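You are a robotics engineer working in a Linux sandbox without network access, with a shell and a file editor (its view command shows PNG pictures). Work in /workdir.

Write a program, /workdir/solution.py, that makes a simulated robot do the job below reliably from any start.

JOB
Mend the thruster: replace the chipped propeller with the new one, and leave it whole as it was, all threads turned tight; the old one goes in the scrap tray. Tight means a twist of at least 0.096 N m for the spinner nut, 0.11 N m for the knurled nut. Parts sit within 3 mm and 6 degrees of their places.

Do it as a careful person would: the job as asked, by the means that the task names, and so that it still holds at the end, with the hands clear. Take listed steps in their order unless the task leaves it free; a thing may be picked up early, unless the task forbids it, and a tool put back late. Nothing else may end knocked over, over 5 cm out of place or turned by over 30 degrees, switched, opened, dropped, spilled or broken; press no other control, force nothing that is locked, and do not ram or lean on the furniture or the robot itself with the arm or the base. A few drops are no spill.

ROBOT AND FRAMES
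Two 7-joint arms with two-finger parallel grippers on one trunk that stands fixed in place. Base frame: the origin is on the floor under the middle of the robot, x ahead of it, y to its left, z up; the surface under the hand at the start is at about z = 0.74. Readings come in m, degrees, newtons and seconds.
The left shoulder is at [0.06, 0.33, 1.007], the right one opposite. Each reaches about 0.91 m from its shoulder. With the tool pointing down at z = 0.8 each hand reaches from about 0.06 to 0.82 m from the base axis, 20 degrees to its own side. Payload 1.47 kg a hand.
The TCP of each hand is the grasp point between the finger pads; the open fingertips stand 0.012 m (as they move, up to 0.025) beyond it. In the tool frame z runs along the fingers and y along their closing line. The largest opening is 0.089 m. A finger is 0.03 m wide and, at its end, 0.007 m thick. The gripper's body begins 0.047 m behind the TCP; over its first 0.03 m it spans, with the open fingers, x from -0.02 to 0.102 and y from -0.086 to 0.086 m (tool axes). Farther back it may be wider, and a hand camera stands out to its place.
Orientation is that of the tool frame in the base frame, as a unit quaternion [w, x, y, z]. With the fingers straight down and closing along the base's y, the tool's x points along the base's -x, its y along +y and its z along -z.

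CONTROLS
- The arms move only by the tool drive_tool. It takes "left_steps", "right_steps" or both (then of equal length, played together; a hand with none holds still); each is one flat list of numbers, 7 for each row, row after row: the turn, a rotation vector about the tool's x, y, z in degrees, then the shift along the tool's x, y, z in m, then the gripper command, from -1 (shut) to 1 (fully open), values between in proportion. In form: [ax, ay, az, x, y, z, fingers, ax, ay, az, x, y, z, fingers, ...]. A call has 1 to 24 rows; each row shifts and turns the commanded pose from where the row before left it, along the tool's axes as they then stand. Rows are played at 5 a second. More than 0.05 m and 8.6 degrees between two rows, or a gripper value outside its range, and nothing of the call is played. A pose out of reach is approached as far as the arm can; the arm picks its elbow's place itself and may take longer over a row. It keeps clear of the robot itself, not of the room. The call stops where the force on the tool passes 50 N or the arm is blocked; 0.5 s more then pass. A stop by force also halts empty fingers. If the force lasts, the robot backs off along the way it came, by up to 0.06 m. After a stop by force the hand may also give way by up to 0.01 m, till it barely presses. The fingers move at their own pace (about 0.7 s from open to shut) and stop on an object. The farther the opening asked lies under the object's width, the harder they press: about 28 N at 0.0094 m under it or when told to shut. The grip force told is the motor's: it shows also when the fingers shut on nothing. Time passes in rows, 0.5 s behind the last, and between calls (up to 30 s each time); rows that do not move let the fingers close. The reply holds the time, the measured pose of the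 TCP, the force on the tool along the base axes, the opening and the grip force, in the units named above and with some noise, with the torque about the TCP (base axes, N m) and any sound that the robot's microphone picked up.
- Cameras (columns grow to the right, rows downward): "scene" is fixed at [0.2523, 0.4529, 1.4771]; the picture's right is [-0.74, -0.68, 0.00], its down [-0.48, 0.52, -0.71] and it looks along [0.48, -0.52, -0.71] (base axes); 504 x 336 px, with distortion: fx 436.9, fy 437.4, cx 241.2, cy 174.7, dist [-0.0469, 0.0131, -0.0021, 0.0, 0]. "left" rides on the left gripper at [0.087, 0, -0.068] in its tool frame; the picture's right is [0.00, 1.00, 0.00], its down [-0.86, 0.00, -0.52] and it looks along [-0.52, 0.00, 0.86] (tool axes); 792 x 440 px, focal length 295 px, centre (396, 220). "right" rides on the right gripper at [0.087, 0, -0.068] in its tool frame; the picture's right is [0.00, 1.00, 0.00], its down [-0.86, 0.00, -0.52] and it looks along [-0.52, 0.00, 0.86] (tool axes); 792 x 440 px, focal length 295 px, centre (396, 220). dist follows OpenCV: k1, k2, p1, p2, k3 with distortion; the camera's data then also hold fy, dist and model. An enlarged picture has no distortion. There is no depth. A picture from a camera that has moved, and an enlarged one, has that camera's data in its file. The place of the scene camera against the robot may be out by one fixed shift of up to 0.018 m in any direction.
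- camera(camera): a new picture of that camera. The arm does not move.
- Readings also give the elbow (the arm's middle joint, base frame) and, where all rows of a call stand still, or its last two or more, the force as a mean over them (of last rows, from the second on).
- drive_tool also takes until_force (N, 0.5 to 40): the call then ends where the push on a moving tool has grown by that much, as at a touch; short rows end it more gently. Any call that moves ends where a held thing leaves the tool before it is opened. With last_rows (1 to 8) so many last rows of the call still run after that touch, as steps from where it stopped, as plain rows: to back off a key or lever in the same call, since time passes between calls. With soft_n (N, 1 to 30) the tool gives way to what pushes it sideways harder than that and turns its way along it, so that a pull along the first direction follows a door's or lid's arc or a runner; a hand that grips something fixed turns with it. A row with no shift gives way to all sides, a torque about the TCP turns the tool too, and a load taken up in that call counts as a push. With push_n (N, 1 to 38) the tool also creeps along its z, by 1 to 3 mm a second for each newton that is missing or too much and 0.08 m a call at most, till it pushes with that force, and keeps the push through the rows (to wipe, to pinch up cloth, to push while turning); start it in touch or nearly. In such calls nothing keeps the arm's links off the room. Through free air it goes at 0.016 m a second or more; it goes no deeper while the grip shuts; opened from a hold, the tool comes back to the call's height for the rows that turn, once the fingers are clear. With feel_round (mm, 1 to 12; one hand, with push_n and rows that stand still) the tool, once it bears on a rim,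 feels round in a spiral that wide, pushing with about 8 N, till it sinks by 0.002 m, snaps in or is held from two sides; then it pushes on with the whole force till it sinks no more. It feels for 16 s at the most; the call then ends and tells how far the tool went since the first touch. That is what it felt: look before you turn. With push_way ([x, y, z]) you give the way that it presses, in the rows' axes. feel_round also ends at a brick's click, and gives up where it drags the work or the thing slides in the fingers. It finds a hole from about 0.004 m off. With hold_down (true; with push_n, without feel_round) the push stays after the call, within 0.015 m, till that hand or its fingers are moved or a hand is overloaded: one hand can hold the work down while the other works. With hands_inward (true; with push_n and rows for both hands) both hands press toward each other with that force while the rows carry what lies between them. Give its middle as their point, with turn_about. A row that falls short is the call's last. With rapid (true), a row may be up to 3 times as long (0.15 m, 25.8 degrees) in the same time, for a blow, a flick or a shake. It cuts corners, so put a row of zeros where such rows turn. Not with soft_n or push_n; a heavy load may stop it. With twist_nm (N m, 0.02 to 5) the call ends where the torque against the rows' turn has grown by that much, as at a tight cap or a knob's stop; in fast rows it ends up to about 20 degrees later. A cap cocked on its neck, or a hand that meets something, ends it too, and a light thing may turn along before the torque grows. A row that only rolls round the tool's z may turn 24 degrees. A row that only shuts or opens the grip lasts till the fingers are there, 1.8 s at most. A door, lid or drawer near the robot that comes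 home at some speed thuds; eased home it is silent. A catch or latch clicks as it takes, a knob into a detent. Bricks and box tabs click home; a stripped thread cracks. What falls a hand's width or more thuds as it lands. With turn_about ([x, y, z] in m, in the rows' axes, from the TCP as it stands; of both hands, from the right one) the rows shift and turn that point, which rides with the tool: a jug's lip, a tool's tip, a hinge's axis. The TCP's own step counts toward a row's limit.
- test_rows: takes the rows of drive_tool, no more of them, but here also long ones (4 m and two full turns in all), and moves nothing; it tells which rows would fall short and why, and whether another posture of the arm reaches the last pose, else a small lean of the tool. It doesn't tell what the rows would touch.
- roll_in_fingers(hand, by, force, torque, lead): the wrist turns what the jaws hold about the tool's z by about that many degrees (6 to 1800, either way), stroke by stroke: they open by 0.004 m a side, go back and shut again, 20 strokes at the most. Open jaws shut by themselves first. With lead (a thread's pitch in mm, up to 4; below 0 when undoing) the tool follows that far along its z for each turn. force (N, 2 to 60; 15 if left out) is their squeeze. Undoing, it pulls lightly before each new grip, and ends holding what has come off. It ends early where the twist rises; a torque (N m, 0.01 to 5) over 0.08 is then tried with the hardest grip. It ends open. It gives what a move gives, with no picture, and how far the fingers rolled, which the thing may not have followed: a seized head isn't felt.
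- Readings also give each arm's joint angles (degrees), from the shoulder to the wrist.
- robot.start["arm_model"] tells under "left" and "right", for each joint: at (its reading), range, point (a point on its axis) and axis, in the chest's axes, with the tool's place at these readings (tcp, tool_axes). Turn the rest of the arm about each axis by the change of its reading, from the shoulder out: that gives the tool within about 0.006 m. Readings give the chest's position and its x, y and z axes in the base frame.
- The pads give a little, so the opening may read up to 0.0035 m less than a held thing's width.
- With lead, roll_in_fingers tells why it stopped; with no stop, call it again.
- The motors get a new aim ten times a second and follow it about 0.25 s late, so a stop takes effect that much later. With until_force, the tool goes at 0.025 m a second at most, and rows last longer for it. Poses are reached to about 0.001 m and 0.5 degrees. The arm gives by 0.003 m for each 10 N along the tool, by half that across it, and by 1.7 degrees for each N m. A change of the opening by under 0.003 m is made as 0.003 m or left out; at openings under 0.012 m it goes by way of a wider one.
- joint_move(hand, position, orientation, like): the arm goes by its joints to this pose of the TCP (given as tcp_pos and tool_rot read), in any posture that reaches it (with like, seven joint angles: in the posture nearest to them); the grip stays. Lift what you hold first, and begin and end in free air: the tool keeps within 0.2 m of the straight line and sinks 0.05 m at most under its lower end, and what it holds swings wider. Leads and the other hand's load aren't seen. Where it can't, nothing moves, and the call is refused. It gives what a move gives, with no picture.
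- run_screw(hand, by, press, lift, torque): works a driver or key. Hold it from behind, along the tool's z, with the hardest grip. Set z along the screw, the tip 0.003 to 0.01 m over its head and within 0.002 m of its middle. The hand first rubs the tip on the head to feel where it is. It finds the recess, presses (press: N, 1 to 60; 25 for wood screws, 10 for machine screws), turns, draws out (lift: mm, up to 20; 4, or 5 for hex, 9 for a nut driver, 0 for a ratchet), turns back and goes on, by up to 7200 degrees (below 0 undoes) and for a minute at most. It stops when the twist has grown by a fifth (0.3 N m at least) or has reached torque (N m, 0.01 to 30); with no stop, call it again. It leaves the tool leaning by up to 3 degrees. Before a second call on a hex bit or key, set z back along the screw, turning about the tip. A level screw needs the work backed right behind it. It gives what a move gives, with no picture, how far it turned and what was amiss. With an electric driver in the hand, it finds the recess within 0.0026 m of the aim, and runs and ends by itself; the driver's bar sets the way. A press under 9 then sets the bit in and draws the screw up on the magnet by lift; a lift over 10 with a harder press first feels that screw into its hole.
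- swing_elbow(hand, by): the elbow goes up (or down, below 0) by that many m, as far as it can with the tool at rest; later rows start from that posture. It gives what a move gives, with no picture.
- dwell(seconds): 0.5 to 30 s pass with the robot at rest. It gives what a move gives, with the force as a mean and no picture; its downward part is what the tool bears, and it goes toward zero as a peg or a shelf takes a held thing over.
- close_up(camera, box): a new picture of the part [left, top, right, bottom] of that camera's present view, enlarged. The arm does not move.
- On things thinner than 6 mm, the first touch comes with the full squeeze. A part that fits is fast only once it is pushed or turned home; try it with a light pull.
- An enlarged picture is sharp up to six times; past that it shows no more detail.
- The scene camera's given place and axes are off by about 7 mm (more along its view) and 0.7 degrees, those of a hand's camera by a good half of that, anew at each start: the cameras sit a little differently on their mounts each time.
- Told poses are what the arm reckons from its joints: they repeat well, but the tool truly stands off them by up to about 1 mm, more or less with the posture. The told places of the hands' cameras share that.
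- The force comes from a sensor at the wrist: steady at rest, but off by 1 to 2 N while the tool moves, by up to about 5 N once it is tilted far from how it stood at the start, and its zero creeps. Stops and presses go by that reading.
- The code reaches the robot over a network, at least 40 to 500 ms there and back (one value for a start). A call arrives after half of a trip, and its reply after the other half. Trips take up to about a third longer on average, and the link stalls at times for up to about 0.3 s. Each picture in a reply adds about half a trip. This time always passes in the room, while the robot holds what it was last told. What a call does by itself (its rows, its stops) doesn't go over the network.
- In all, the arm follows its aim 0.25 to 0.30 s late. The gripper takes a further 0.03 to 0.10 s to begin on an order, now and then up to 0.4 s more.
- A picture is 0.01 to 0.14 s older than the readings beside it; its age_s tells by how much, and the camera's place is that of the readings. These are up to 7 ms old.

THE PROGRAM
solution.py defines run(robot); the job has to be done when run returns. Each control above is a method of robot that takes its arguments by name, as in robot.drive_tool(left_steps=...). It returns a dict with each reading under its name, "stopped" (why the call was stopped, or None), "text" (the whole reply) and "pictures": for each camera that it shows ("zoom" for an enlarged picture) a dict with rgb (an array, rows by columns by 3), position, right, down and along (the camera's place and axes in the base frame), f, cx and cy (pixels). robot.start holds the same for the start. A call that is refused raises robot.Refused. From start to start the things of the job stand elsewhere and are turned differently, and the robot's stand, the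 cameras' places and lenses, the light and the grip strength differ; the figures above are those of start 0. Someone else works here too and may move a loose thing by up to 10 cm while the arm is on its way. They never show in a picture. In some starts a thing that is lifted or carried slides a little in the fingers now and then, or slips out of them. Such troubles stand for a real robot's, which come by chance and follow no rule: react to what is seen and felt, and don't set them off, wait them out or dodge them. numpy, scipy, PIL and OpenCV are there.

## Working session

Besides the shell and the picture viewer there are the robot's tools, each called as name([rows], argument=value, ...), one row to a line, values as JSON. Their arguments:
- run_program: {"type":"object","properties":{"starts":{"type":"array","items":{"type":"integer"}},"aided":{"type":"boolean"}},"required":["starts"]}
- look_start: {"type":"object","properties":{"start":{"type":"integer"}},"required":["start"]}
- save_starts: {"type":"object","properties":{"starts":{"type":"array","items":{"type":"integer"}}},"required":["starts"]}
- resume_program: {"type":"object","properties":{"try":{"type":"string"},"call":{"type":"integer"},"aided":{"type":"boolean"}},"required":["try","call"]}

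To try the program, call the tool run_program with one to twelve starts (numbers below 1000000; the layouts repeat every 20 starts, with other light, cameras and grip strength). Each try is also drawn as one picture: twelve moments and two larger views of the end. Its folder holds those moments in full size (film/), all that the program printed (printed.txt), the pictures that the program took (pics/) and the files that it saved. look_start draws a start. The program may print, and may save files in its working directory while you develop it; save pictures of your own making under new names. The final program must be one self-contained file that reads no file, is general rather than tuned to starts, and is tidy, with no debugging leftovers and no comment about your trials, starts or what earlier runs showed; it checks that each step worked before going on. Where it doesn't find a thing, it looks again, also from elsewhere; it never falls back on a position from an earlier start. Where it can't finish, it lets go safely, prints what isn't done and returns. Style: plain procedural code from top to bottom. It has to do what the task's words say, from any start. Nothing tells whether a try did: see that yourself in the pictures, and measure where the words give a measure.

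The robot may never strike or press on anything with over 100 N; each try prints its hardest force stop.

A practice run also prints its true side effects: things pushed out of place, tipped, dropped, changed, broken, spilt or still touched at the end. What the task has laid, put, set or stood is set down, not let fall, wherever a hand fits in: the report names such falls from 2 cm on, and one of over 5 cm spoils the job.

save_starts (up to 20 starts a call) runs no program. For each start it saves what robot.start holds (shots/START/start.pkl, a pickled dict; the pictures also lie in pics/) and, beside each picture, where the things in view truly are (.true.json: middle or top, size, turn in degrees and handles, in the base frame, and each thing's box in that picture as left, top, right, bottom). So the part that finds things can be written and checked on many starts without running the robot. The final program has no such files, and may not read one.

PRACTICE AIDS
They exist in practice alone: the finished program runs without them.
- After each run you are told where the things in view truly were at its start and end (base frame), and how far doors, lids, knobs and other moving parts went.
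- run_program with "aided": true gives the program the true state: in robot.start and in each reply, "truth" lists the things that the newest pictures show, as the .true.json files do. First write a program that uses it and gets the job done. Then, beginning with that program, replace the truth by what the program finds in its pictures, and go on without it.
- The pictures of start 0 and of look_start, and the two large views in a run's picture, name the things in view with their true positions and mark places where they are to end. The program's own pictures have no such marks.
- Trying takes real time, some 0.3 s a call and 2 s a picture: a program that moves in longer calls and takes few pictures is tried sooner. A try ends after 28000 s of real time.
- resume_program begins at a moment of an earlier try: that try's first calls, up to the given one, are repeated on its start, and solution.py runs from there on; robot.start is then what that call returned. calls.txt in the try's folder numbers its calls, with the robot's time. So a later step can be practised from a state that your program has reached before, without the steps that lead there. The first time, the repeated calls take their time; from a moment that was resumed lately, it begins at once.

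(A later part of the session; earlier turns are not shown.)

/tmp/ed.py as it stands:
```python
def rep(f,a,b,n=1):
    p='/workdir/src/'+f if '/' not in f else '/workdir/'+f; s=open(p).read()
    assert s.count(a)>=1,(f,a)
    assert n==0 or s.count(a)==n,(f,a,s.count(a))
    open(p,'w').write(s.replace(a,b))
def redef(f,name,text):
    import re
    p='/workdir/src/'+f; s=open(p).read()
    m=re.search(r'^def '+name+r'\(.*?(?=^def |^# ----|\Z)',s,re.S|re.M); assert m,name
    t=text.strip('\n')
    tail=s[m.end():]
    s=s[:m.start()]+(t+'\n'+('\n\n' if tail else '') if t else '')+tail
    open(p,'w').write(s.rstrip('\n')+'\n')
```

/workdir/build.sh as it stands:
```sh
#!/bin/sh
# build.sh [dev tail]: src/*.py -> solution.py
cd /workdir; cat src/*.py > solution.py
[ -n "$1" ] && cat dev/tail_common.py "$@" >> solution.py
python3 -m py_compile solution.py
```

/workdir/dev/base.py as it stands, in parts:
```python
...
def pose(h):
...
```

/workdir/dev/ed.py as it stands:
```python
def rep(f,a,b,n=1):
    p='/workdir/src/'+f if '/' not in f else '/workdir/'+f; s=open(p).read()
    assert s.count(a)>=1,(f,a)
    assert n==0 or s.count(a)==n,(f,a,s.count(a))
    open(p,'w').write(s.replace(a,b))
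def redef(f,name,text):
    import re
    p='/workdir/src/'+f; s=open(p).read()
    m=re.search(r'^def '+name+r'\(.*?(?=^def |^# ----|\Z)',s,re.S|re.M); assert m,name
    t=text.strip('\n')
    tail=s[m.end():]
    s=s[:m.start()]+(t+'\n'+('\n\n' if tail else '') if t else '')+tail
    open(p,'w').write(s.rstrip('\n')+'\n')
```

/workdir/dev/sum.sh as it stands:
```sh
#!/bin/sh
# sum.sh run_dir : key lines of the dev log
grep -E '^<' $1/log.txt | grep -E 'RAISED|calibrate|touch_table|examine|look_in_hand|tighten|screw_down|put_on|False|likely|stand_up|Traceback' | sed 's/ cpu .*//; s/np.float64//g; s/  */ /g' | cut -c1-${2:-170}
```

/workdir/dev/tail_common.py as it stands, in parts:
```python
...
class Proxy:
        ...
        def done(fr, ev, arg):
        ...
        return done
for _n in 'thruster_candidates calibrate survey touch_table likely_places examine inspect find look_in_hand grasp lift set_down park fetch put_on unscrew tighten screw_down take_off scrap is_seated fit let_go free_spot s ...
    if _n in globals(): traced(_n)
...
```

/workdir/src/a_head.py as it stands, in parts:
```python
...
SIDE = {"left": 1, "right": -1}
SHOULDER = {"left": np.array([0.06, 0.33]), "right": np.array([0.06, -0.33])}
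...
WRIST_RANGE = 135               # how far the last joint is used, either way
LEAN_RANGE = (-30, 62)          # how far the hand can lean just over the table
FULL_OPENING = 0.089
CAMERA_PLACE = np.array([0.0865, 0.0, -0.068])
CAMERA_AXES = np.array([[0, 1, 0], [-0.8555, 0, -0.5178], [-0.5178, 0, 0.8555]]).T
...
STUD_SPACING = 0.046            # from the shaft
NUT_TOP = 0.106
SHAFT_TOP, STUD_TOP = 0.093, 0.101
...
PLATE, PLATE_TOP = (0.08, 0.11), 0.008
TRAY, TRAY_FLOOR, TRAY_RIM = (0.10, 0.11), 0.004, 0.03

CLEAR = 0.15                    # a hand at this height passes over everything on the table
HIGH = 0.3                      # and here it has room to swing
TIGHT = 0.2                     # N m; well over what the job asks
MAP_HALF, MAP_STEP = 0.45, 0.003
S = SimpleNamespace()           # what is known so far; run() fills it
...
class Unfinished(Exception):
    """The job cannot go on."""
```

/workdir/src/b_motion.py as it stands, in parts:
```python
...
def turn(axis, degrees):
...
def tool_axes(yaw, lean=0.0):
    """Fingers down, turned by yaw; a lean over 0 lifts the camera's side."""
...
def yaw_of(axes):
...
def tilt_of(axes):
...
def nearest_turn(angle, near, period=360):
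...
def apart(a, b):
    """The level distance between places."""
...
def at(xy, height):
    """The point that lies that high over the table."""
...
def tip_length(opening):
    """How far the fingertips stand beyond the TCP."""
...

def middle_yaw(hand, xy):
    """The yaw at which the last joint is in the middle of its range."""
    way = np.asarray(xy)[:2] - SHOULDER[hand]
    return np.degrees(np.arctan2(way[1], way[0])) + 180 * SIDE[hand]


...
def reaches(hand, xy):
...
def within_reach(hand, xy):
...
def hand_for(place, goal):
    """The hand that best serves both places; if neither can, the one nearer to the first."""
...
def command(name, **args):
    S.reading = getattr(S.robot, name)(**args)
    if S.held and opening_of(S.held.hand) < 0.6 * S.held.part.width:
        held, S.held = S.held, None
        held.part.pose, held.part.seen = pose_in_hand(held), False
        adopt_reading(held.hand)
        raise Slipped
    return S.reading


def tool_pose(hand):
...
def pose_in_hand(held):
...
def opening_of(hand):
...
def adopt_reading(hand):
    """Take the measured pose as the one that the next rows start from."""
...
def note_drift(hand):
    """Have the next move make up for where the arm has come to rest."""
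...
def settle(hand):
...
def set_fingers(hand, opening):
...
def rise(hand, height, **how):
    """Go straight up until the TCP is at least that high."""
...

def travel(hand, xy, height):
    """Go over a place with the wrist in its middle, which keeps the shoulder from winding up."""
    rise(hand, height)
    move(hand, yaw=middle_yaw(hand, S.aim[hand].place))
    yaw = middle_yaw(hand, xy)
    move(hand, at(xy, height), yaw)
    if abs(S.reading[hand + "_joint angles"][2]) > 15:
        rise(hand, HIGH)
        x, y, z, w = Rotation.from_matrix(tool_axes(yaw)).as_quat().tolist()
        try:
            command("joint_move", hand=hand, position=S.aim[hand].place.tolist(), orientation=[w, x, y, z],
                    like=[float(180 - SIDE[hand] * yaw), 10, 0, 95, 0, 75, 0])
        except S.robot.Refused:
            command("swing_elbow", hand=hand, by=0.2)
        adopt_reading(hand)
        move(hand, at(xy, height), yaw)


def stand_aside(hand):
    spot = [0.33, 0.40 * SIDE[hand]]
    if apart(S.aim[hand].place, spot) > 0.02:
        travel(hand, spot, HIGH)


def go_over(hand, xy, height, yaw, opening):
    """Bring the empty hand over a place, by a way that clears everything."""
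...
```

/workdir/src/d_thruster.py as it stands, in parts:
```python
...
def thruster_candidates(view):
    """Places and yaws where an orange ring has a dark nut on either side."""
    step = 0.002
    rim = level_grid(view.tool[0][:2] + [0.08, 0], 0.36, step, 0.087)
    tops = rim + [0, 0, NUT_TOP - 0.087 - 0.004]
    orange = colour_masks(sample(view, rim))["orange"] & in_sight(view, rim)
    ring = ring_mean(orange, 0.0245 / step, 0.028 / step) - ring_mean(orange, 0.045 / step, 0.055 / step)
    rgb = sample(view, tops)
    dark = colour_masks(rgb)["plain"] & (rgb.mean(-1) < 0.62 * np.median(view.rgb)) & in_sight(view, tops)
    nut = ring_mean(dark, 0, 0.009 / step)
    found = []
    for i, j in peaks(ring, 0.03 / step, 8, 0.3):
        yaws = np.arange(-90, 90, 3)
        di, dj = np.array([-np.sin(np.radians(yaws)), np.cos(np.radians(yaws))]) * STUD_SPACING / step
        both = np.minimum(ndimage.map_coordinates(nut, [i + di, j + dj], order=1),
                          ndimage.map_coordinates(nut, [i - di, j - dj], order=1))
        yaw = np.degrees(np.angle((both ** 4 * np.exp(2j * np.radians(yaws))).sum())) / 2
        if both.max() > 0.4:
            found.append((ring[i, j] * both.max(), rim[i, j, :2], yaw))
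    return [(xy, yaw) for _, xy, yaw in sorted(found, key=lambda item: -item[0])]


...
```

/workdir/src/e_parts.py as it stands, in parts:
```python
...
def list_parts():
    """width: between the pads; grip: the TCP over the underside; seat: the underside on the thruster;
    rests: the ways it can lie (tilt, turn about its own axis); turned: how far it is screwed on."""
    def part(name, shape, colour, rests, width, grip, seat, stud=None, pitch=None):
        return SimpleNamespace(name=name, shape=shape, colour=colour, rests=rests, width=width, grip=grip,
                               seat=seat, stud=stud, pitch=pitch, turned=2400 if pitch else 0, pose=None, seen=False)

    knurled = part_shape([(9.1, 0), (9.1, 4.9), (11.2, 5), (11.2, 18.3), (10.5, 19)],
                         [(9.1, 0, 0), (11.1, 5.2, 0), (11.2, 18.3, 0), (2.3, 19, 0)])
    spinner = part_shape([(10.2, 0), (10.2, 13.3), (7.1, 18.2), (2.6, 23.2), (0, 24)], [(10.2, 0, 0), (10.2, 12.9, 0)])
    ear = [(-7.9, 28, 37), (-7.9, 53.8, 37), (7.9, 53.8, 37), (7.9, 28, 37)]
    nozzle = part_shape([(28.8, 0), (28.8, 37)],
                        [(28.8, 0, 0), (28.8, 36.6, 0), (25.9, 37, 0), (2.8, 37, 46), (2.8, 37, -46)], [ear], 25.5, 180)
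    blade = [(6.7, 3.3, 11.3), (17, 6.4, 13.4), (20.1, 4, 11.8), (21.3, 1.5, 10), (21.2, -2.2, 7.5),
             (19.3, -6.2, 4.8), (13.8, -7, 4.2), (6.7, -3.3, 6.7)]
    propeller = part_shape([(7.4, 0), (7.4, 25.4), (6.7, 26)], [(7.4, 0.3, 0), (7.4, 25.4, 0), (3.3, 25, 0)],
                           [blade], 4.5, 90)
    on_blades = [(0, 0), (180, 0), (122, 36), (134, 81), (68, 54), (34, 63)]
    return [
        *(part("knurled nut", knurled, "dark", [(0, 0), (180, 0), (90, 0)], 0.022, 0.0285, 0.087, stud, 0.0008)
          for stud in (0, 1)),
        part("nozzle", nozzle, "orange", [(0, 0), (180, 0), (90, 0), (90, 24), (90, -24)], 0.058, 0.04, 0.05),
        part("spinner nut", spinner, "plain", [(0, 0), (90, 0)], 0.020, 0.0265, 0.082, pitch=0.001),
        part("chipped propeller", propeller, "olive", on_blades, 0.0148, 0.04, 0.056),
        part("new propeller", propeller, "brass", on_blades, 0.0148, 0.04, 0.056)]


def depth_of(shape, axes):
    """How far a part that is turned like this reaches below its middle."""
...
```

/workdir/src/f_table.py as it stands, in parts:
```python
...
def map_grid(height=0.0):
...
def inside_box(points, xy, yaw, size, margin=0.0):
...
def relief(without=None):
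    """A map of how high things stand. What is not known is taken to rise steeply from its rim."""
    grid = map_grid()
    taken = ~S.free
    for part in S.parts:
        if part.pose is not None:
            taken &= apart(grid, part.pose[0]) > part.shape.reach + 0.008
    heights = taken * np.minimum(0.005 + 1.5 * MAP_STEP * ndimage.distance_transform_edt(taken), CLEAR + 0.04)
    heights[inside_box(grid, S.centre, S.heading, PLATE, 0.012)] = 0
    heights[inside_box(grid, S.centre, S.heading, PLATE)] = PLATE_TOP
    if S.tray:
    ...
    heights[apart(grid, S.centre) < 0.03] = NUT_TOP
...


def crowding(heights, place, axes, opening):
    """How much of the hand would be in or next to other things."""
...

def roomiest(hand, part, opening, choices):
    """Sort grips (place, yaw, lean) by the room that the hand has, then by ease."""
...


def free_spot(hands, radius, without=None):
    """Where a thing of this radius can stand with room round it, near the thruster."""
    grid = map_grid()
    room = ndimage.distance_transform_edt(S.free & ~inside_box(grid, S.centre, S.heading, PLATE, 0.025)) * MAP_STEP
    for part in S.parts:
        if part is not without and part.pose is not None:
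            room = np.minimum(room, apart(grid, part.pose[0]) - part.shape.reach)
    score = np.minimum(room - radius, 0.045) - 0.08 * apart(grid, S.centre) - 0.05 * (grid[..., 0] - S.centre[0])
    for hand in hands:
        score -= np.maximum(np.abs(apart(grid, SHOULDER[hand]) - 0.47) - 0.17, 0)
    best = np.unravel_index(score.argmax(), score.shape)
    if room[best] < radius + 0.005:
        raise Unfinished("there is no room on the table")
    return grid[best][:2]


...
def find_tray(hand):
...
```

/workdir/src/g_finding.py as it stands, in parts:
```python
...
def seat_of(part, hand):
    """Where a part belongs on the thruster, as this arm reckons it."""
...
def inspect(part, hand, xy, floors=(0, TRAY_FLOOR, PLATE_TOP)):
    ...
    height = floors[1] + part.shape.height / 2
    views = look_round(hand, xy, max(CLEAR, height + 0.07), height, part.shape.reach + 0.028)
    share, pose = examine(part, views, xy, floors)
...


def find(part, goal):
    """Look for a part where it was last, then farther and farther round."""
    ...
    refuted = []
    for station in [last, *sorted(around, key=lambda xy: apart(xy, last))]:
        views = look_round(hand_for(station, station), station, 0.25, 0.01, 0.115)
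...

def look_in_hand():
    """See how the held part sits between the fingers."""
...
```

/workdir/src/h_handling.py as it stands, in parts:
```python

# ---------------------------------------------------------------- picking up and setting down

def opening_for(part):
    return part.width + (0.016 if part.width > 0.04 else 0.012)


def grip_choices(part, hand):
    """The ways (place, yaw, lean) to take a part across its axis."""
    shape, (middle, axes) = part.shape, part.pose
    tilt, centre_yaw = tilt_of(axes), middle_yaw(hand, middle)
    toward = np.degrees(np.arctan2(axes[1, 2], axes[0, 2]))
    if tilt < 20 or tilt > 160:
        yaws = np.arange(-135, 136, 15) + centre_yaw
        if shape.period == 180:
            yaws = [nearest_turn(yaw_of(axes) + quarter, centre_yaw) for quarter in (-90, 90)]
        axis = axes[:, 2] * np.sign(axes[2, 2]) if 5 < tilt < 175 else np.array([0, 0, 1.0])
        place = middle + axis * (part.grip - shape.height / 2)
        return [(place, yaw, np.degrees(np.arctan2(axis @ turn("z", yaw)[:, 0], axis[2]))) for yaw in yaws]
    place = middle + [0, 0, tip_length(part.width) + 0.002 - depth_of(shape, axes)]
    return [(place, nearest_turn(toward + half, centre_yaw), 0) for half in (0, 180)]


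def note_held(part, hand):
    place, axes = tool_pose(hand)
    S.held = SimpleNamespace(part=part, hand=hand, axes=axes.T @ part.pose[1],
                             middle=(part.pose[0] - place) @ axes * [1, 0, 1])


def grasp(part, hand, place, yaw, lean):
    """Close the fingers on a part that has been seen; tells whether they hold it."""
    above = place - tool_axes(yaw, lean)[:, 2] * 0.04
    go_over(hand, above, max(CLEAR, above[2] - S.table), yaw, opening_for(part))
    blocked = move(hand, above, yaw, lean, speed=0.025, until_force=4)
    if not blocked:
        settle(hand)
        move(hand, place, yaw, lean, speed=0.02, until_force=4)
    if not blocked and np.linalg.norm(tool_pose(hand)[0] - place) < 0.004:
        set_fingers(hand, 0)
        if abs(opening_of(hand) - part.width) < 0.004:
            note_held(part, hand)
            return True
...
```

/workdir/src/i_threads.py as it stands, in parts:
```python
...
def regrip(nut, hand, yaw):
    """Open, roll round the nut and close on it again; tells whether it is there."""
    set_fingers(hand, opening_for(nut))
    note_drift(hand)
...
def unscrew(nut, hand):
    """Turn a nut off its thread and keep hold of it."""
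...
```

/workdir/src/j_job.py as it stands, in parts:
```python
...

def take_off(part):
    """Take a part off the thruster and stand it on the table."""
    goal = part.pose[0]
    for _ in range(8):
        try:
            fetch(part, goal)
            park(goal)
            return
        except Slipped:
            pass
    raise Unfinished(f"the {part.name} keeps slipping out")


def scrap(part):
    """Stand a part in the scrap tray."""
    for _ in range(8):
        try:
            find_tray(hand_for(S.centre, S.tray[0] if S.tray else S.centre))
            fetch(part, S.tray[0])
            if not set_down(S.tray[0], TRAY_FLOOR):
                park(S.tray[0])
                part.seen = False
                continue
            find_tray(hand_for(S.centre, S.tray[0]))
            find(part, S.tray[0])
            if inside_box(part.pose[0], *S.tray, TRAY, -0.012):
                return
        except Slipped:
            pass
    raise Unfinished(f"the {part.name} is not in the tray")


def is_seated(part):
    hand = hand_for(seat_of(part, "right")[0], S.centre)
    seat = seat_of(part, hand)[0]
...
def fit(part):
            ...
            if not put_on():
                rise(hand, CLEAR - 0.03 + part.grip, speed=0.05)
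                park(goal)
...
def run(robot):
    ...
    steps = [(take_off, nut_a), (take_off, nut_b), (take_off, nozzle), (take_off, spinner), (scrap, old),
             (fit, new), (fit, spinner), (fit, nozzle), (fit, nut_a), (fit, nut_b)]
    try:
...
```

View /tmp/m.png

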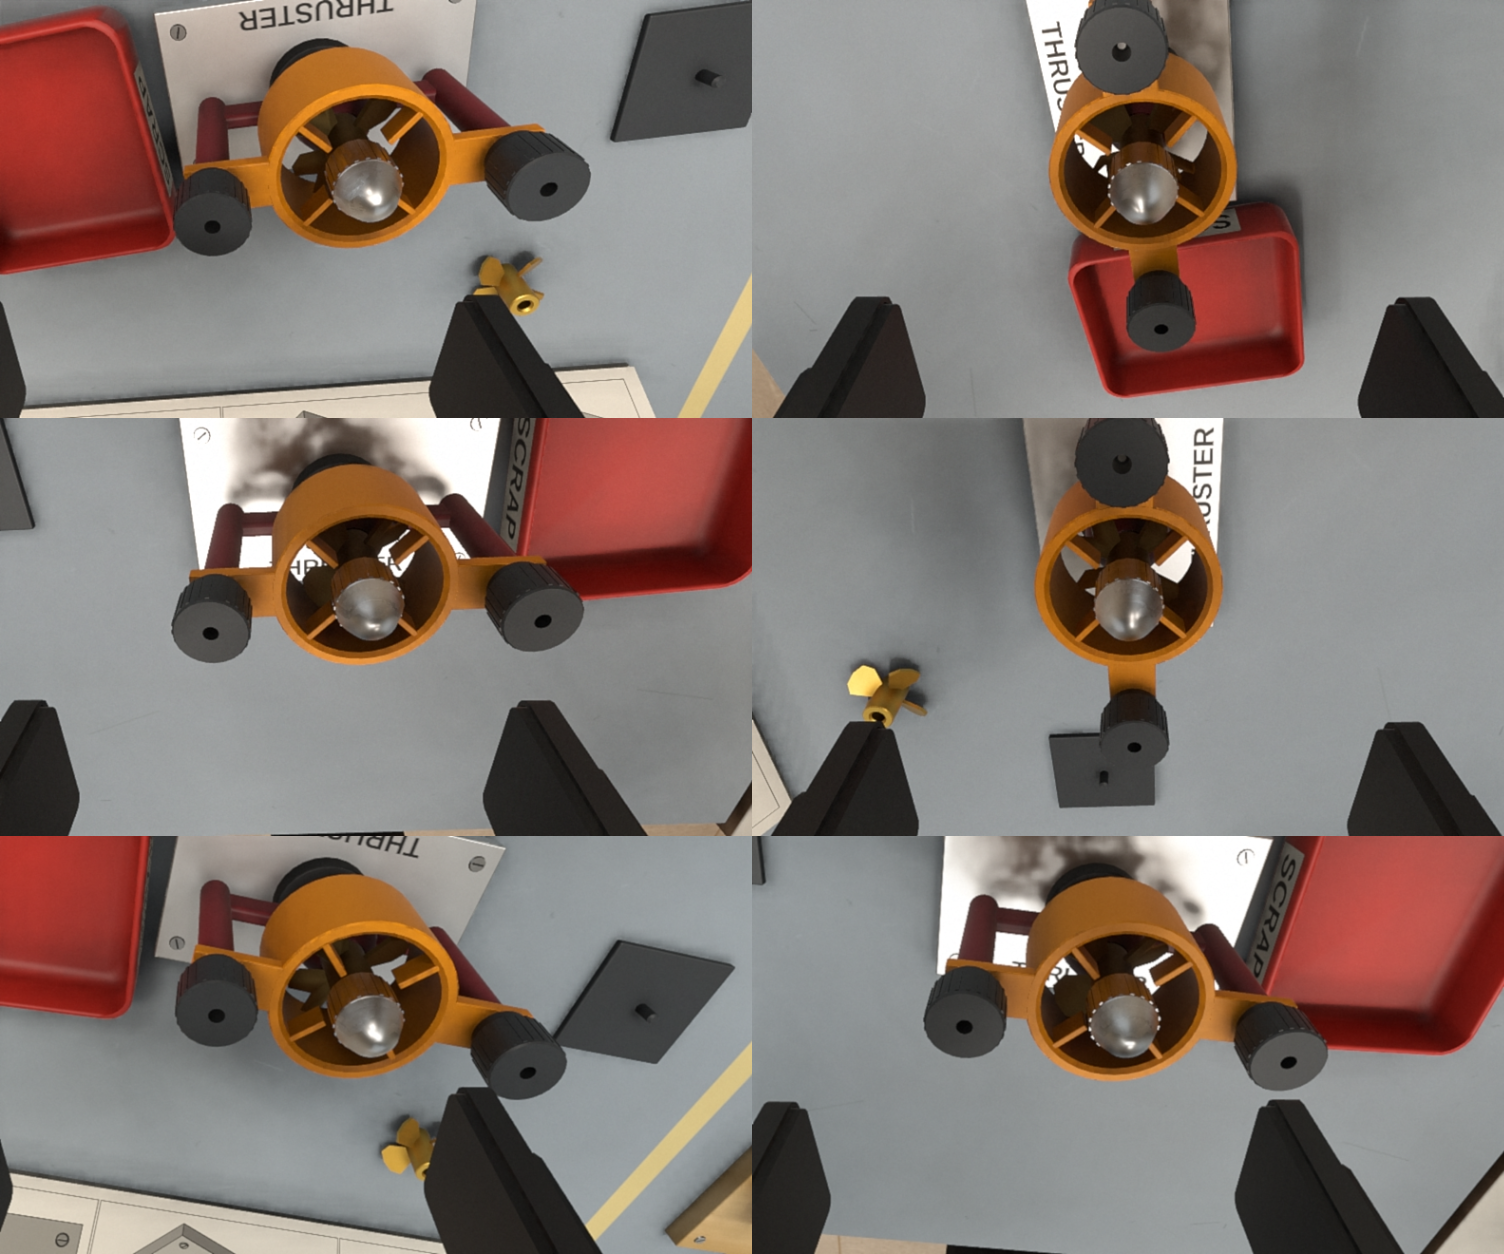

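```bash
cd /workdir && cat > /tmp/e.py <<'E'
exec(open('/workdir/dev/ed.py').read())
redef('b_motion.py','move','''
def move(hand, place=None, yaw=None, lean=0.0, point=(0, 0, 0), speed=0.2, **guard):
    """Take a point that rides with the tool along a straight line.
    Returns why the move was stopped, or None."""
    aim = S.aim[hand]
    start, first_lean, row_turn = aim.place + aim.axes @ point, aim.lean, 7
    place = start if place is None else np.asarray(place, float)
    yaw = aim.yaw if yaw is None else yaw
    near_and_upright = np.linalg.norm(place - start) < 0.003 and lean == 0 and abs(aim.lean) < 2
    if near_and_upright and abs(yaw - aim.yaw) > row_turn and not np.any(point):
        start, first_lean, row_turn, speed = np.array([*place[:2], start[2]]), lean, 23, 0.004
    count = int(np.ceil(max(1, np.linalg.norm(place - start) / (speed * ROW_TIME),
                            np.hypot(yaw - aim.yaw, lean - first_lean) / row_turn)))
    rows, last, last_axes = [], aim.place, aim.axes
    for share in np.linspace(0, 1, count + 1):
        axes = tool_axes(aim.yaw + share * (yaw - aim.yaw), first_lean + share * (lean - first_lean))
        here = start + share * (place - start) - axes @ point
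        row = [*Rotation.from_matrix(last_axes.T @ axes).as_rotvec(degrees=True), *last_axes.T @ (here - last)]
        if share or np.abs(row).max() > 1e-7:
            rows.append([round(float(value), 7) for value in row] + [S.fingers[hand]])
        last, last_axes = here, axes
    for first in range(0, len(rows), 24):
        reply = command("drive_tool", **{hand + "_steps": sum(rows[first:first + 24], [])}, **guard)
        why = reply["stopped"] or ("out of reach" if "out of reach" in reply["text"] else None)
        if why:
            adopt_reading(hand)
            if "left the tool" in why:
                settle(hand)
            return why
    S.aim[hand] = SimpleNamespace(place=last, axes=last_axes, yaw=yaw, lean=lean)
    return None
''')
redef('b_motion.py','travel','''
def travel(hand, xy, height):
    """Go over a place with the wrist in its middle, which keeps the shoulder from winding up."""
    move(hand, yaw=middle_yaw(hand, S.aim[hand].place))
    yaw = middle_yaw(hand, xy)
    move(hand, at(xy, height), yaw)
    if abs(S.reading[hand + "_joint angles"][2]) > 20:
        rise(hand, HIGH)
        x, y, z, w = Rotation.from_matrix(tool_axes(yaw)).as_quat().tolist()
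        try:
            command("joint_move", hand=hand, position=S.aim[hand].place.tolist(), orientation=[w, x, y, z],
                    like=[float(180 - SIDE[hand] * yaw), 10, 0, 95, 0, 75, 0])
        except S.robot.Refused:
            command("swing_elbow", hand=hand, by=0.2)
        adopt_reading(hand)
        move(hand, at(xy, height), yaw)
''')
rep('b_motion.py','''    if apart(S.aim[hand].place, spot) > 0.02:
        travel(hand, spot, HIGH)''','''    if apart(S.aim[hand].place, spot) > 0.02:
        rise(hand, CLEAR)
        travel(hand, spot, HIGH)''')
rep('b_motion.py','''    rise(hand, height)
    if abs(yaw - S.aim[hand].yaw) > 30:
        move(hand, yaw=yaw)
    move(hand, at(xy, height), yaw)
''','''    if np.linalg.norm(S.aim[hand].place - at(xy, height)) > 0.002:
        move(hand, at(xy, height))
    move(hand, at(xy, height), yaw)
''')
rep('b_motion.py','opening_of(S.held.hand) < 0.6 * S.held.part.width','opening_of(S.held.hand) < 0.4 * S.held.width')
rep('b_motion.py','''def middle_yaw(hand, xy):''','''def corner_depth(opening, lean):
    """How far the fingers' lowest corner lies under the TCP."""
    return tip_length(opening) * np.cos(np.radians(lean)) + FINGER_HALF * abs(np.sin(np.radians(lean)))


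def middle_yaw(hand, xy):''')
rep('a_head.py','''LEAN_RANGE = (-30, 62)          # how far the hand can lean just over the table
FULL_OPENING = 0.089
''','''LEAN_RANGE = (-30, 60)          # how far the hand can lean just over the table
ROW_TIME = 0.2
FULL_OPENING, FINGER_HALF = 0.089, 0.015
''')
rep('a_head.py','''CLEAR = 0.15                    # a hand at this height passes over everything on the table
HIGH = 0.3                      # and here it has room to swing
''','''CARRY = 0.12                    # a part at this height passes over everything on the table
CLEAR = 0.15                    # so does an empty hand's TCP at this height
HIGH = 0.3                      # and here it has room to swing
''')
rep('a_head.py','NUT_TOP = 0.106','NOZZLE_TOP, NUT_TOP = 0.087, 0.106')
rep('d_thruster.py','step, 0.087)','step, NOZZLE_TOP)')
rep('d_thruster.py','NUT_TOP - 0.087 - 0.004','NUT_TOP - NOZZLE_TOP - 0.004')
rep('e_parts.py','0.022, 0.0285, 0.087, stud','0.022, 0.0285, NOZZLE_TOP, stud')

open('/workdir/src/h_handling.py','w').write('''

# ---------------------------------------------------------------- picking up and setting down

def is_upright(part):
    return tilt_of(part.pose[1]) < 20


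def width_of(part):
    """A propeller that has fallen over is taken by its blades."""
    return 1.75 * part.shape.reach if part.shape.period == 90 and not is_upright(part) else part.width


def opening_for(width):
    return width + (0.016 if width > 0.03 else 0.012)


def upright_grips(part, hand):
    """The ways (place, yaw, lean) to take a standing part from above."""
    (middle, axes), centre_yaw = part.pose, middle_yaw(hand, part.pose[0])
    yaws = np.arange(-WRIST_RANGE, WRIST_RANGE + 1, 15) + centre_yaw
    if part.shape.period == 180:
        yaws = [nearest_turn(yaw_of(axes) + quarter, centre_yaw) for quarter in (-90, 90)]
    axis = axes[:, 2] if tilt_of(axes) > 5 else np.array([0, 0, 1.0])
    place = middle + axis * (part.grip - part.shape.height / 2)
    return [(place, yaw, np.degrees(np.arctan2(axis @ turn("z", yaw)[:, 0], axis[2]))) for yaw in yaws]


def low_grip(part, middle, yaw, lean):
    """The grip on a fallen part whose middle is there, with the fingertips just off the ground."""
    shape, axes, width = part.shape, part.pose[1], width_of(part)
    corner = tool_axes(yaw, lean) @ [-FINGER_HALF * min(lean / 45, 1), 0, tip_length(width)]
    place = middle - corner - axes[:, 2] * (0.004 if shape.period else 0)
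    place[2] = middle[2] - depth_of(shape, axes) + 0.0015 + corner_depth(width, lean)
    return place, yaw, lean


def fallen_grips(part, hand, lean=0):
    """The ways to take a fallen part across its axis; a hand that leans comes from its top."""
    (middle, axes), centre_yaw = part.pose, middle_yaw(hand, part.pose[0])
    first, step = np.degrees(np.arctan2(axes[1, 2], axes[0, 2])), 360 if lean else 180
    if tilt_of(axes) > 160:
        first, step = yaw_of(axes) + {90: 45, 180: 90}.get(part.shape.period, 0), part.shape.period or 15
    return [low_grip(part, middle, nearest_turn(first + more, centre_yaw), lean) for more in range(0, 360, step)]


def note_held(part, hand):
    place, axes = tool_pose(hand)
    S.held = SimpleNamespace(part=part, hand=hand, width=opening_of(hand), axes=axes.T @ part.pose[1],
                             middle=(part.pose[0] - place) @ axes * [1, 0, 1])


def grasp(part, hand, place, yaw, lean):
    """Close the fingers on a part that has been seen; tells whether they hold it."""
    above, width = place - tool_axes(yaw, lean)[:, 2] * 0.04, width_of(part)
    go_over(hand, above, max(CLEAR, above[2] - S.table), yaw, opening_for(width))
    if lean:
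        move(hand, lean=lean)
    blocked = move(hand, above, yaw, lean, speed=0.025, until_force=4)
    if not blocked:
        settle(hand)
        move(hand, place, yaw, lean, speed=0.02, until_force=4)
    if not blocked and np.linalg.norm(tool_pose(hand)[0] - place) < 0.004:
        set_fingers(hand, 0)
        if abs(opening_of(hand) - width) < 0.004 + (width - part.width) / 5:
            note_held(part, hand)
            return True
        set_fingers(hand, opening_for(width))
    rise(hand, CLEAR, speed=0.1)
    return False


def release():
    held, S.held = S.held, None
    held.part.pose, held.part.seen = pose_in_hand(held), True
    set_fingers(held.hand, opening_for(held.width))
    note_drift(held.hand)


def lift():
    """Raise the held part clear of everything; a part that is still fast is let go."""
    hand = S.held.hand
    if rise(hand, S.aim[hand].place[2] - S.table + 0.02, speed=0.025, until_force=7):
        release()
        return False
    rise(hand, CARRY + S.held.part.grip, speed=0.1)
    return True


def upright_lean(held):
    """The tool's lean at which the held part stands upright."""
    return np.degrees(np.arctan2(held.axes[0, 2], -held.axes[2, 2]))


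def move_held(xy, height, yaw, lean, **how):
    """Bring the held part over a place, with its lowest point at that height."""
    held = S.held
    depth = depth_of(held.part.shape, tool_axes(yaw, lean) @ held.axes)
    return move(held.hand, at(xy, height + depth), yaw, lean, held.middle, **how)


def carry(xy, yaw, lean):
    hand = S.held.hand
    travel(hand, xy, CARRY + S.held.part.grip)
    move(hand, yaw=yaw)
    move_held(xy, CARRY, yaw, lean)


def height_of_held():
    middle, axes = pose_in_hand(S.held)
    return middle[2] - S.table - depth_of(S.held.part.shape, axes)


def set_down(xy, floor=0.0, lean=None, yaws=None):
    """Put the held part down on a level place, upright unless the hand's lean is given.
    Tells whether it got down to there."""
    held, hand, upright = S.held, S.held.hand, lean is None
    lean = np.clip(upright_lean(held), *LEAN_RANGE) if upright else lean
    yaws = np.arange(-WRIST_RANGE, WRIST_RANGE + 1, 15) + middle_yaw(hand, xy) if yaws is None else yaws
    middle = at(xy, floor + held.part.shape.height / 2)
    grips = [(middle - tool_axes(yaw, lean) @ held.middle, yaw, lean) for yaw in yaws]
    _, yaw, _ = roomiest(hand, held.part, opening_for(held.width), grips)[0]
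    carry(xy, yaw, lean)
    move_held(xy, 0.05, yaw, lean, speed=0.1)
    touched = move_held(xy, floor + 0.015, yaw, lean, speed=0.025, until_force=4)
    if not touched:
        if upright and look_in_hand():
            lean = np.clip(upright_lean(held), *LEAN_RANGE)
        touched = move_held(xy, floor - 0.008, yaw, lean, speed=0.012, until_force=3)
    fingertips = tool_pose(hand)[0][2] - S.table - corner_depth(held.width, lean)
    down = bool(touched) and min(height_of_held(), fingertips + 0.003) < floor + 0.007
    if down:
        release()
        move(hand, S.aim[hand].place - S.aim[hand].axes[:, 2] * 0.03, lean=lean, speed=0.06)
    rise(hand, CARRY + held.part.grip, speed=0.1)
    return down


def park(goal, lean=None):
    """Put the held part on a free place from which it can be taken to its goal."""
    held = S.held
    for _ in range(4):
        spot = free_spot({held.hand, hand_for(goal, goal)}, held.part.shape.reach, held.part)
        if set_down(spot, lean=lean):
            return
        S.free &= apart(map_grid(), spot) > 0.03
    raise Unfinished(f"the {held.part.name} could not be set down")


def can_lean(hand, place, yaw):
    return abs(yaw - middle_yaw(hand, place)) < 50 and 0.4 < apart(place, SHOULDER[hand]) < 0.7


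def lay_out(part, lean):
    """Lay the held, fallen part where the hand has room to come at it leaning."""
    held, hand = S.held, S.held.hand
    room, grid = room_round(part)[::7, ::7], map_grid()[::7, ::7]
    grips = [(at(spot, corner_depth(held.width, lean)), middle_yaw(hand, spot) + wrist, lean)
             for spot in grid[(room > part.shape.reach + 0.025) & (apart(grid, S.centre) < 0.22)]
             for wrist in (-30, -15, 0, 15, 30) if can_lean(hand, spot, middle_yaw(hand, spot))]
    if not grips:
        raise Unfinished(f"there is no room to turn the {part.name} up")
    spot, yaw, _ = roomiest(hand, part, opening_for(held.width), grips)[0]
    if held.axes[0, 2] > 0:
        yaw = nearest_turn(yaw + 180, middle_yaw(hand, spot))
    if not set_down(spot[:2], lean=0, yaws=[yaw]):
        park(spot, 0)


def turn_up(part, hand, goal):
    """Bring a fallen part up to a quarter turn nearer to upright, or first to where that can be done."""
    step, opening = min(tilt_of(part.pose[1]), 90), opening_for(width_of(part))
    lean = LEAN_RANGE[1] * step / 90
    heights = padded_relief(part)
    grips = [(place, yaw, lean) for place, yaw, _ in fallen_grips(part, hand, lean)
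             if can_lean(hand, place, yaw) and crowding(heights, place, tool_axes(yaw, lean), opening) < 0.05]
    if grasp(part, hand, *roomiest(hand, part, opening, grips or fallen_grips(part, hand))[0]) and lift():
        if grips:
            park(goal, lean - step)
        else:
            lay_out(part, lean)


def put_on():
    """Slide the held part over its stud or the shaft; tells whether it went on."""
    held, hand, part = S.held, S.held.hand, S.held.part
    seat, seat_axes = seat_of(part, hand)
    top = SHAFT_TOP if part.stud is None else STUD_TOP
    yaw = middle_yaw(hand, seat) + (WRIST_RANGE - 45 if part.pitch else 0)
    carry(seat, yaw, 0)
    for nudge in ((0, 0), (0, 0), (1, 0), (-1, 0), (0, 1), (0, -1), (1.5, 1.5), (-1.5, -1.5), (1.5, -1.5), (-1.5, 1.5)):
        for height in (None, top + 0.004):
            lean = upright_lean(held)
            if part.shape.period:
                own_yaw = yaw_of(tool_axes(0, lean) @ held.axes)
                yaw = nearest_turn(yaw_of(seat_axes) - own_yaw, yaw, part.shape.period)
            xy = seat[:2] + turn("z", yaw)[:2, :2] @ nudge * 0.0011
            move_held(xy, height or max(height_of_held(), top + 0.006), yaw, lean, speed=0.12)
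            if height is None:
                look_in_hand()
                if abs(upright_lean(held)) > 12 or abs(held.middle[0]) > 0.01:
                    return False
        settle(hand)
        move_held(xy, top + 0.003, yaw, lean)
        move_held(xy, part.seat - 0.003, yaw, lean, speed=0.012, until_force=6)
        if height_of_held() < part.seat + (0.009 if part.pitch else 0.002):
            return True
        move(hand, S.aim[hand].place + [0, 0, top + 0.006 - height_of_held()], lean=lean, speed=0.03)
    return False
''')
rep('i_threads.py','opening_for(nut)','opening_for(nut.width)',0)
rep('f_table.py','distance_transform_edt(taken), CLEAR + 0.04)','distance_transform_edt(taken), HIGH)')
redef('f_table.py','roomiest','''
def padded_relief(without):
    run = np.hypot(*np.mgrid[-6:7, -6:7]) * MAP_STEP
    return ndimage.grey_dilation(relief(without), structure=-6 * np.maximum(run - MAP_STEP, 0))


def roomiest(hand, part, opening, grips):
    """Sort grips (place, yaw, lean) by the room that the hand has, then by ease."""
    heights, costs = padded_relief(part), []
    for place, yaw, lean in grips:
        wrist = abs(yaw - middle_yaw(hand, place))
        costs.append(crowding(heights, place, tool_axes(yaw, lean), opening)
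                     + 0.02 * max(wrist - WRIST_RANGE, 0) + 2e-5 * wrist + 0.01 * apart(place, S.centre))
    return [grips[k] for k in np.argsort(costs)]


def safe_height(xy):
    """From where on the empty hand can roll over a place."""
    heights, off = relief(), apart(map_grid(), xy)
    return max(CLEAR, heights[off < 0.06].max(initial=0) + 0.035, heights[off < 0.115].max(initial=0) - 0.035)


def room_round(without):
    """A map of the distance to the nearest thing or edge."""
    grid = map_grid()
    room = ndimage.distance_transform_edt(S.free & ~inside_box(grid, S.centre, S.heading, PLATE, 0.025)) * MAP_STEP
    for part in S.parts:
        if part is not without and part.pose is not None:
            room = np.minimum(room, apart(grid, part.pose[0]) - part.shape.reach)
    return room
''')
redef('f_table.py','free_spot','''
def free_spot(hands, radius, without=None):
    """Where a thing of this radius can stand with room round it, near the thruster."""
    grid, room = map_grid(), room_round(without)
    score = (np.minimum(room - radius, 0.04) - 0.06 * apart(grid, S.centre)
             - 0.3 * np.maximum(np.abs(grid[..., 0] - S.centre[0] + 0.06) - 0.06, 0))
    for hand in hands:
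        score -= np.maximum(np.abs(apart(grid, SHOULDER[hand]) - 0.47) - 0.17, 0)
    best = np.unravel_index(score.argmax(), score.shape)
    if room[best] < radius + 0.005:
        raise Unfinished("there is no room on the table")
    return grid[best][:2]
''')
rep('g_finding.py','max(CLEAR, height + 0.07)','max(safe_height(within_reach(hand, xy)), height + 0.07)')
rep('g_finding.py','''    for station in [last, *sorted(around, key=lambda xy: apart(xy, last))]:''','''    for station in [last, *sorted(around[apart(around, last) > 0.03], key=lambda xy: apart(xy, last))]:''')
redef('j_job.py','fetch','''
def fetch(part, goal, upright=True):
    """Get a part into a hand that reaches the goal, and lift it."""
    misses = 0
    for _ in range(16):
        if not part.seen and not part.turned:
            find(part, goal)
        hand = hand_for(part.pose[0], goal)
        if part.turned:
            unscrew(part, hand)
        elif upright and not is_upright(part):
            turn_up(part, hand, goal)
        else:
            grips = upright_grips(part, hand) if is_upright(part) else fallen_grips(part, hand)
            grips = roomiest(hand, part, opening_for(width_of(part)), grips)
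            misses += not grasp(part, hand, *grips[misses // 2 * 3 % len(grips)])
        if S.held and not lift() and part.pitch:
            part.turned = 540
        if S.held and reaches(hand, goal):
            return
        if S.held:
            park(goal, None if is_upright(part) else 0)
        part.seen = False
    raise Unfinished(f"the {part.name} could not be picked up")
''')
redef('j_job.py','take_off','''
def take_off(part):
    """Take a part off the thruster and put it on the table."""
    goal = part.pose[0]
    for _ in range(8):
        try:
            if not part.seen:
                find(part, goal)
            if not inside_box(part.pose[0], S.centre, S.heading, PLATE, 0.03):
                return
            fetch(part, goal, upright=False)
            park(goal, None if is_upright(part) else 0)
            return
        except Slipped:
            pass
    raise Unfinished(f"the {part.name} keeps slipping out")


def is_in_tray(part):
    find_tray(hand_for(S.centre, S.tray[0]))
    find(part, S.tray[0])
    return inside_box(part.pose[0], *S.tray, TRAY, -0.012)
''')
redef('j_job.py','scrap','''
def scrap(part):
    """Put a part down in the scrap tray."""
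    for _ in range(8):
        try:
            find_tray(hand_for(S.centre, S.tray[0] if S.tray else S.centre))
            fetch(part, S.tray[0], upright=False)
            lean = None if is_upright(part) else 0
            if not set_down(S.tray[0], TRAY_FLOOR, lean):
                park(S.tray[0], lean)
            elif is_in_tray(part):
                return
        except Slipped:
            pass
    raise Unfinished(f"the {part.name} is not in the tray")


def check_on(part):
    if not is_in_tray(part):
        scrap(part)
''')
rep('j_job.py','CLEAR - 0.03 + part.grip','CARRY + part.grip')
rep('j_job.py','(fit, nut_a), (fit, nut_b)]','(fit, nut_a), (fit, nut_b), (check_on, old)]')
rep('dev/tail_common.py','free_spot stand_up','free_spot turn_up lay_out check_on')
rep('dev/sum.sh','stand_up','turn_up')
E
python3 /tmp/e.py && grep -n "S.tray" src/f_table.py && ./build.sh dev/tail_none.py
```

```text
54:    S.tray = tray_in(views)
71:    if S.tray:
72:        heights[inside_box(grid, *S.tray, TRAY, 0.003)] = TRAY_RIM
73:        heights[inside_box(grid, *S.tray, TRAY, -0.009)] = TRAY_FLOOR
173:        if S.tray:
```

```bash
cd /workdir && cat > /tmp/e.py <<'E'
exec(open('/workdir/dev/ed.py').read())
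rep('h_handling.py','''    grips = [(at(spot, corner_depth(held.width, lean)), middle_yaw(hand, spot) + wrist, lean)
             for spot in grid[(room > part.shape.reach + 0.025) & (apart(grid, S.centre) < 0.22)]
             for wrist in (-30, -15, 0, 15, 30) if can_lean(hand, spot, middle_yaw(hand, spot))]
''','''    backward = held.axes[0, 2] > 0
    grips = [(at(spot, corner_depth(held.width, lean)), middle_yaw(hand, spot) + wrist, lean)
             for spot in grid[(room > part.shape.reach + 0.025) & (apart(grid, S.centre) < 0.22)]
             for wrist in ((-35, 35) if backward else (-30, -15, 0, 15, 30))
             if can_lean(hand, spot, middle_yaw(hand, spot))]
''')
rep('h_handling.py','''    if held.axes[0, 2] > 0:
        yaw = nearest_turn(yaw + 180, middle_yaw(hand, spot))
    if not set_down(spot[:2], lean=0, yaws=[yaw]):''','''    if not set_down(spot[:2], lean=0, yaws=[nearest_turn(yaw + 180 * backward, middle_yaw(hand, spot))]):''')
E
python3 /tmp/e.py && ./build.sh dev/tail_none.py
```

```text
(no output)
```

run_program(starts=[0,2,13,15], aided=true)

```text
start 0: the program ran to its end; ended at 1433 s after 897 calls; force stops 0; side effects: none; picture: runs/011_start0/film.png
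truly, at the start (base frame, m): new propeller middle [0.664, 0.131, 0.753], turned -85.0 degrees; propeller nozzle middle [0.535, 0.03, 0.808], turned -90.0 degrees; spinner nut middle [0.535, 0.03, 0.834], turned -90.0 degrees; knurled nut middle [0.535, 0.076, 0.836], turned -90.0 degrees; knurled nut middle [0.535, -0.016, 0.836], turned -90.0 degrees; chipped propeller middle [0.535, 0.03, 0.809], turned -90.0 degrees; scrap top [0.547, -0.093, 0.744], turned -176.0 degrees; shaft oiler middle [0.355, -0.312, 0.781], turned -97.0 degrees; scrap tray middle [0.547, -0.093, 0.755], turned -176.0 degrees; grease pot middle [0.423, -0.313, 0.763], turned -83.0 degrees; cell tester middle [0.491, -0.313, 0.772], turned -76.0 degrees; green plug middle [0.411, 0.381, 0.746], turned -179.0 degrees; receiver battery middle [0.559, -0.313, 0.768], turned -104.0 degrees; blue plug middle [0.531, 0.391, 0.746], turned -179.0 degrees
truly, at the end (base frame, m): new propeller middle [0.535, 0.03, 0.809], turned -88.0 degrees; propeller nozzle middle [0.536, 0.03, 0.808], turned -90.0 degrees; spinner nut middle [0.535, 0.03, 0.834], turned 122.0 degrees; knurled nut middle [0.535, 0.076, 0.836], turned 156.0 degrees; knurled nut middle [0.535, -0.016, 0.836], turned 70.0 degrees; chipped propeller middle [0.547, -0.093, 0.757], turned 168.0 degrees; scrap top [0.547, -0.093, 0.744], turned -176.0 degrees; shaft oiler middle [0.355, -0.312, 0.781], turned -97.0 degrees; yellow plug middle [0.351, 0.448, 0.747], turned -179.0 degrees; grease pot middle [0.423, -0.313, 0.763], turned -83.0 degrees; green plug middle [0.411, 0.381, 0.746], turned -179.0 degrees; cell tester middle [0.491, -0.313, 0.772], turned -76.0 degrees; pond caddy middle [0.445, -0.512, 0.755], turned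 -90.0 degrees; red plug middle [0.469, 0.538, 0.747], turned -1.0 degrees; blue plug middle [0.531, 0.391, 0.746], turned -179.0 degrees; receiver battery middle [0.559, -0.313, 0.768], turned -104.0 degrees
The thruster is mended.

start 2: the program ran to its end; ended at 797 s after 467 calls; force stops 0; side effects: none; picture: runs/011_start2/film.png
truly, at the start (base frame, m): new propeller middle [0.392, 0.172, 0.753], turned 45.0 degrees; propeller nozzle middle [0.485, -0.07, 0.808], turned -90.0 degrees; spinner nut middle [0.485, -0.07, 0.834], turned -90.0 degrees; knurled nut middle [0.485, -0.024, 0.836], turned -90.0 degrees; knurled nut middle [0.485, -0.116, 0.836], turned -90.0 degrees; chipped propeller middle [0.485, -0.07, 0.809], turned -90.0 degrees; scrap top [0.482, -0.203, 0.744], turned 14.0 degrees; scrap tray middle [0.482, -0.203, 0.755], turned 14.0 degrees; cell tester middle [0.441, -0.412, 0.772], turned -76.0 degrees; grease pot middle [0.373, -0.412, 0.763], turned -83.0 degrees; shaft oiler middle [0.305, -0.412, 0.781], turned -97.0 degrees; receiver battery middle [0.509, -0.412, 0.768], turned -104.0 degrees; blue plug middle [0.481, 0.291, 0.746], turned -179.0 degrees; green plug middle [0.361, 0.281, 0.746], turned -179.0 degrees; leaflet middle [0.704, -0.051, 0.873], turned -81.0 degrees; spares case middle [0.577, -0.412, 0.763], turned -90.0 degrees
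truly, at the end (base frame, m): new propeller middle [0.392, 0.172, 0.753], turned 45.0 degrees; propeller nozzle middle [0.485, -0.07, 0.808], turned -90.0 degrees; spinner nut middle [0.485, -0.07, 0.834], turned -90.0 degrees; knurled nut middle [0.485, -0.024, 0.836], turned -90.0 degrees; knurled nut middle [0.427, -0.144, 0.749], turned -9.0 degrees; chipped propeller middle [0.485, -0.07, 0.809], turned -90.0 degrees; scrap top [0.486, -0.201, 0.744], turned 14.0 degrees; shaft oiler middle [0.305, -0.412, 0.781], turned -97.0 degrees; grease pot middle [0.373, -0.412, 0.763], turned -83.0 degrees; cell tester middle [0.441, -0.412, 0.772], turned -76.0 degrees; yellow plug middle [0.301, 0.348, 0.747], turned -179.0 degrees; red plug middle [0.419, 0.438, 0.747], turned -1.0 degrees; green plug middle [0.361, 0.281, 0.746], turned -179.0 degrees; receiver battery middle [0.509, -0.412, 0.768], turned -104.0 degrees; blue plug middle [0.481, 0.291, 0.746], turned -179.0 degrees; pond caddy middle [0.395, -0.612, 0.755], turned -90.0 degrees
Stopped: the knurled nut could not be picked up. Not done: take off the knurled nut, take off the knurled nut, take off the nozzle, take off the spinner nut, scrap the chipped propeller, fit the new propeller, fit the spinner nut, fit the nozzle, fit the knurled nut, fit the knurled nut, check on the chipped propeller

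start 13: the program ran to its end; ended at 811 s after 506 calls; force stops 0; side effects: none; picture: runs/011_start13/film.png
truly, at the start (base frame, m): new propeller middle [0.573, 0.227, 0.753], turned -163.0 degrees; propeller nozzle middle [0.485, 0.03, 0.808], turned -90.0 degrees; spinner nut middle [0.485, 0.03, 0.834], turned -90.0 degrees; knurled nut middle [0.485, 0.076, 0.836], turned -90.0 degrees; knurled nut middle [0.485, -0.016, 0.836], turned -90.0 degrees; chipped propeller middle [0.485, 0.03, 0.809], turned -90.0 degrees; scrap top [0.394, -0.058, 0.744], turned -159.0 degrees; scrap tray middle [0.394, -0.058, 0.755], turned -159.0 degrees; cell tester middle [0.441, -0.312, 0.772], turned -76.0 degrees; grease pot middle [0.373, -0.312, 0.763], turned -83.0 degrees; shaft oiler middle [0.305, -0.312, 0.781], turned -97.0 degrees; receiver battery middle [0.509, -0.312, 0.768], turned -104.0 degrees; green plug middle [0.361, 0.381, 0.746], turned -179.0 degrees; spares case middle [0.577, -0.312, 0.763], turned -90.0 degrees
truly, at the end (base frame, m): new propeller middle [0.573, 0.227, 0.753], turned -163.0 degrees; propeller nozzle middle [0.399, 0.198, 0.758], turned -21.0 degrees; spinner nut middle [0.439, -0.149, 0.75], turned -21.0 degrees; knurled nut middle [0.371, 0.116, 0.749], turned -26.0 degrees; knurled nut middle [0.368, 0.055, 0.749], turned 149.0 degrees; chipped propeller middle [0.391, -0.074, 0.757], turned -36.0 degrees; scrap top [0.394, -0.058, 0.744], turned -159.0 degrees; shaft oiler middle [0.305, -0.312, 0.781], turned -97.0 degrees; grease pot middle [0.373, -0.312, 0.763], turned -83.0 degrees; cell tester middle [0.441, -0.312, 0.772], turned -76.0 degrees; pond caddy middle [0.395, -0.512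, 0.755], turned -90.0 degrees; receiver battery middle [0.509, -0.312, 0.768], turned -104.0 degrees; spares case middle [0.577, -0.312, 0.763], turned -90.0 degrees
Stopped: the scrap tray was not found. Not done: scrap the chipped propeller, fit the new propeller, fit the spinner nut, fit the nozzle, fit the knurled nut, fit the knurled nut, check on the chipped propeller

start 15: the program ran to its end; ended at 1282 s after 824 calls; force stops 0; side effects: none; picture: runs/011_start15/film.png
truly, at the start (base frame, m): new propeller middle [0.457, -0.148, 0.753], turned -142.0 degrees; propeller nozzle middle [0.535, -0.12, 0.808], turned -90.0 degrees; spinner nut middle [0.535, -0.12, 0.834], turned -90.0 degrees; knurled nut middle [0.535, -0.074, 0.836], turned -90.0 degrees; knurled nut middle [0.535, -0.166, 0.836], turned -90.0 degrees; chipped propeller middle [0.535, -0.12, 0.809], turned -90.0 degrees; scrap top [0.53, -0.251, 0.744], turned -173.0 degrees; cell tester middle [0.491, -0.463, 0.772], turned -76.0 degrees; grease pot middle [0.423, -0.463, 0.763], turned -83.0 degrees; shaft oiler middle [0.355, -0.462, 0.781], turned -97.0 degrees; receiver battery middle [0.559, -0.463, 0.768], turned -104.0 degrees; spares case middle [0.627, -0.462, 0.763], turned -90.0 degrees; scrap tray middle [0.53, -0.251, 0.755], turned -173.0 degrees; green plug middle [0.411, 0.231, 0.746], turned -179.0 degrees; pond caddy middle [0.445, -0.662, 0.755], turned -90.0 degrees; blue plug middle [0.531, 0.241, 0.746], turned -179.0 degrees
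truly, at the end (base frame, m): new propeller middle [0.535, -0.12, 0.809], turned 97.0 degrees; propeller nozzle middle [0.536, -0.12, 0.808], turned -90.0 degrees; spinner nut middle [0.535, -0.12, 0.834], turned 24.0 degrees; knurled nut middle [0.535, -0.074, 0.836], turned 107.0 degrees; knurled nut middle [0.535, -0.166, 0.836], turned 107.0 degrees; chipped propeller middle [0.529, -0.251, 0.757], turned 151.0 degrees; scrap top [0.53, -0.251, 0.744], turned -173.0 degrees; shaft oiler middle [0.355, -0.462, 0.781], turned -97.0 degrees; grease pot middle [0.423, -0.463, 0.763], turned -83.0 degrees; yellow plug middle [0.351, 0.298, 0.747], turned -179.0 degrees; cell tester middle [0.491, -0.463, 0.772], turned -76.0 degrees; red plug middle [0.469, 0.388, 0.747], turned -1.0 degrees; green plug middle [0.411, 0.231, 0.746], turned -179.0 degrees; receiver battery middle [0.559, -0.463, 0.768], turned -104.0 degrees; scrap tray middle [0.53, -0.251, 0.755], turned -173.0 degrees; blue plug middle [0.531, 0.241, 0.746], turned -179.0 degrees
The thruster is mended.
```

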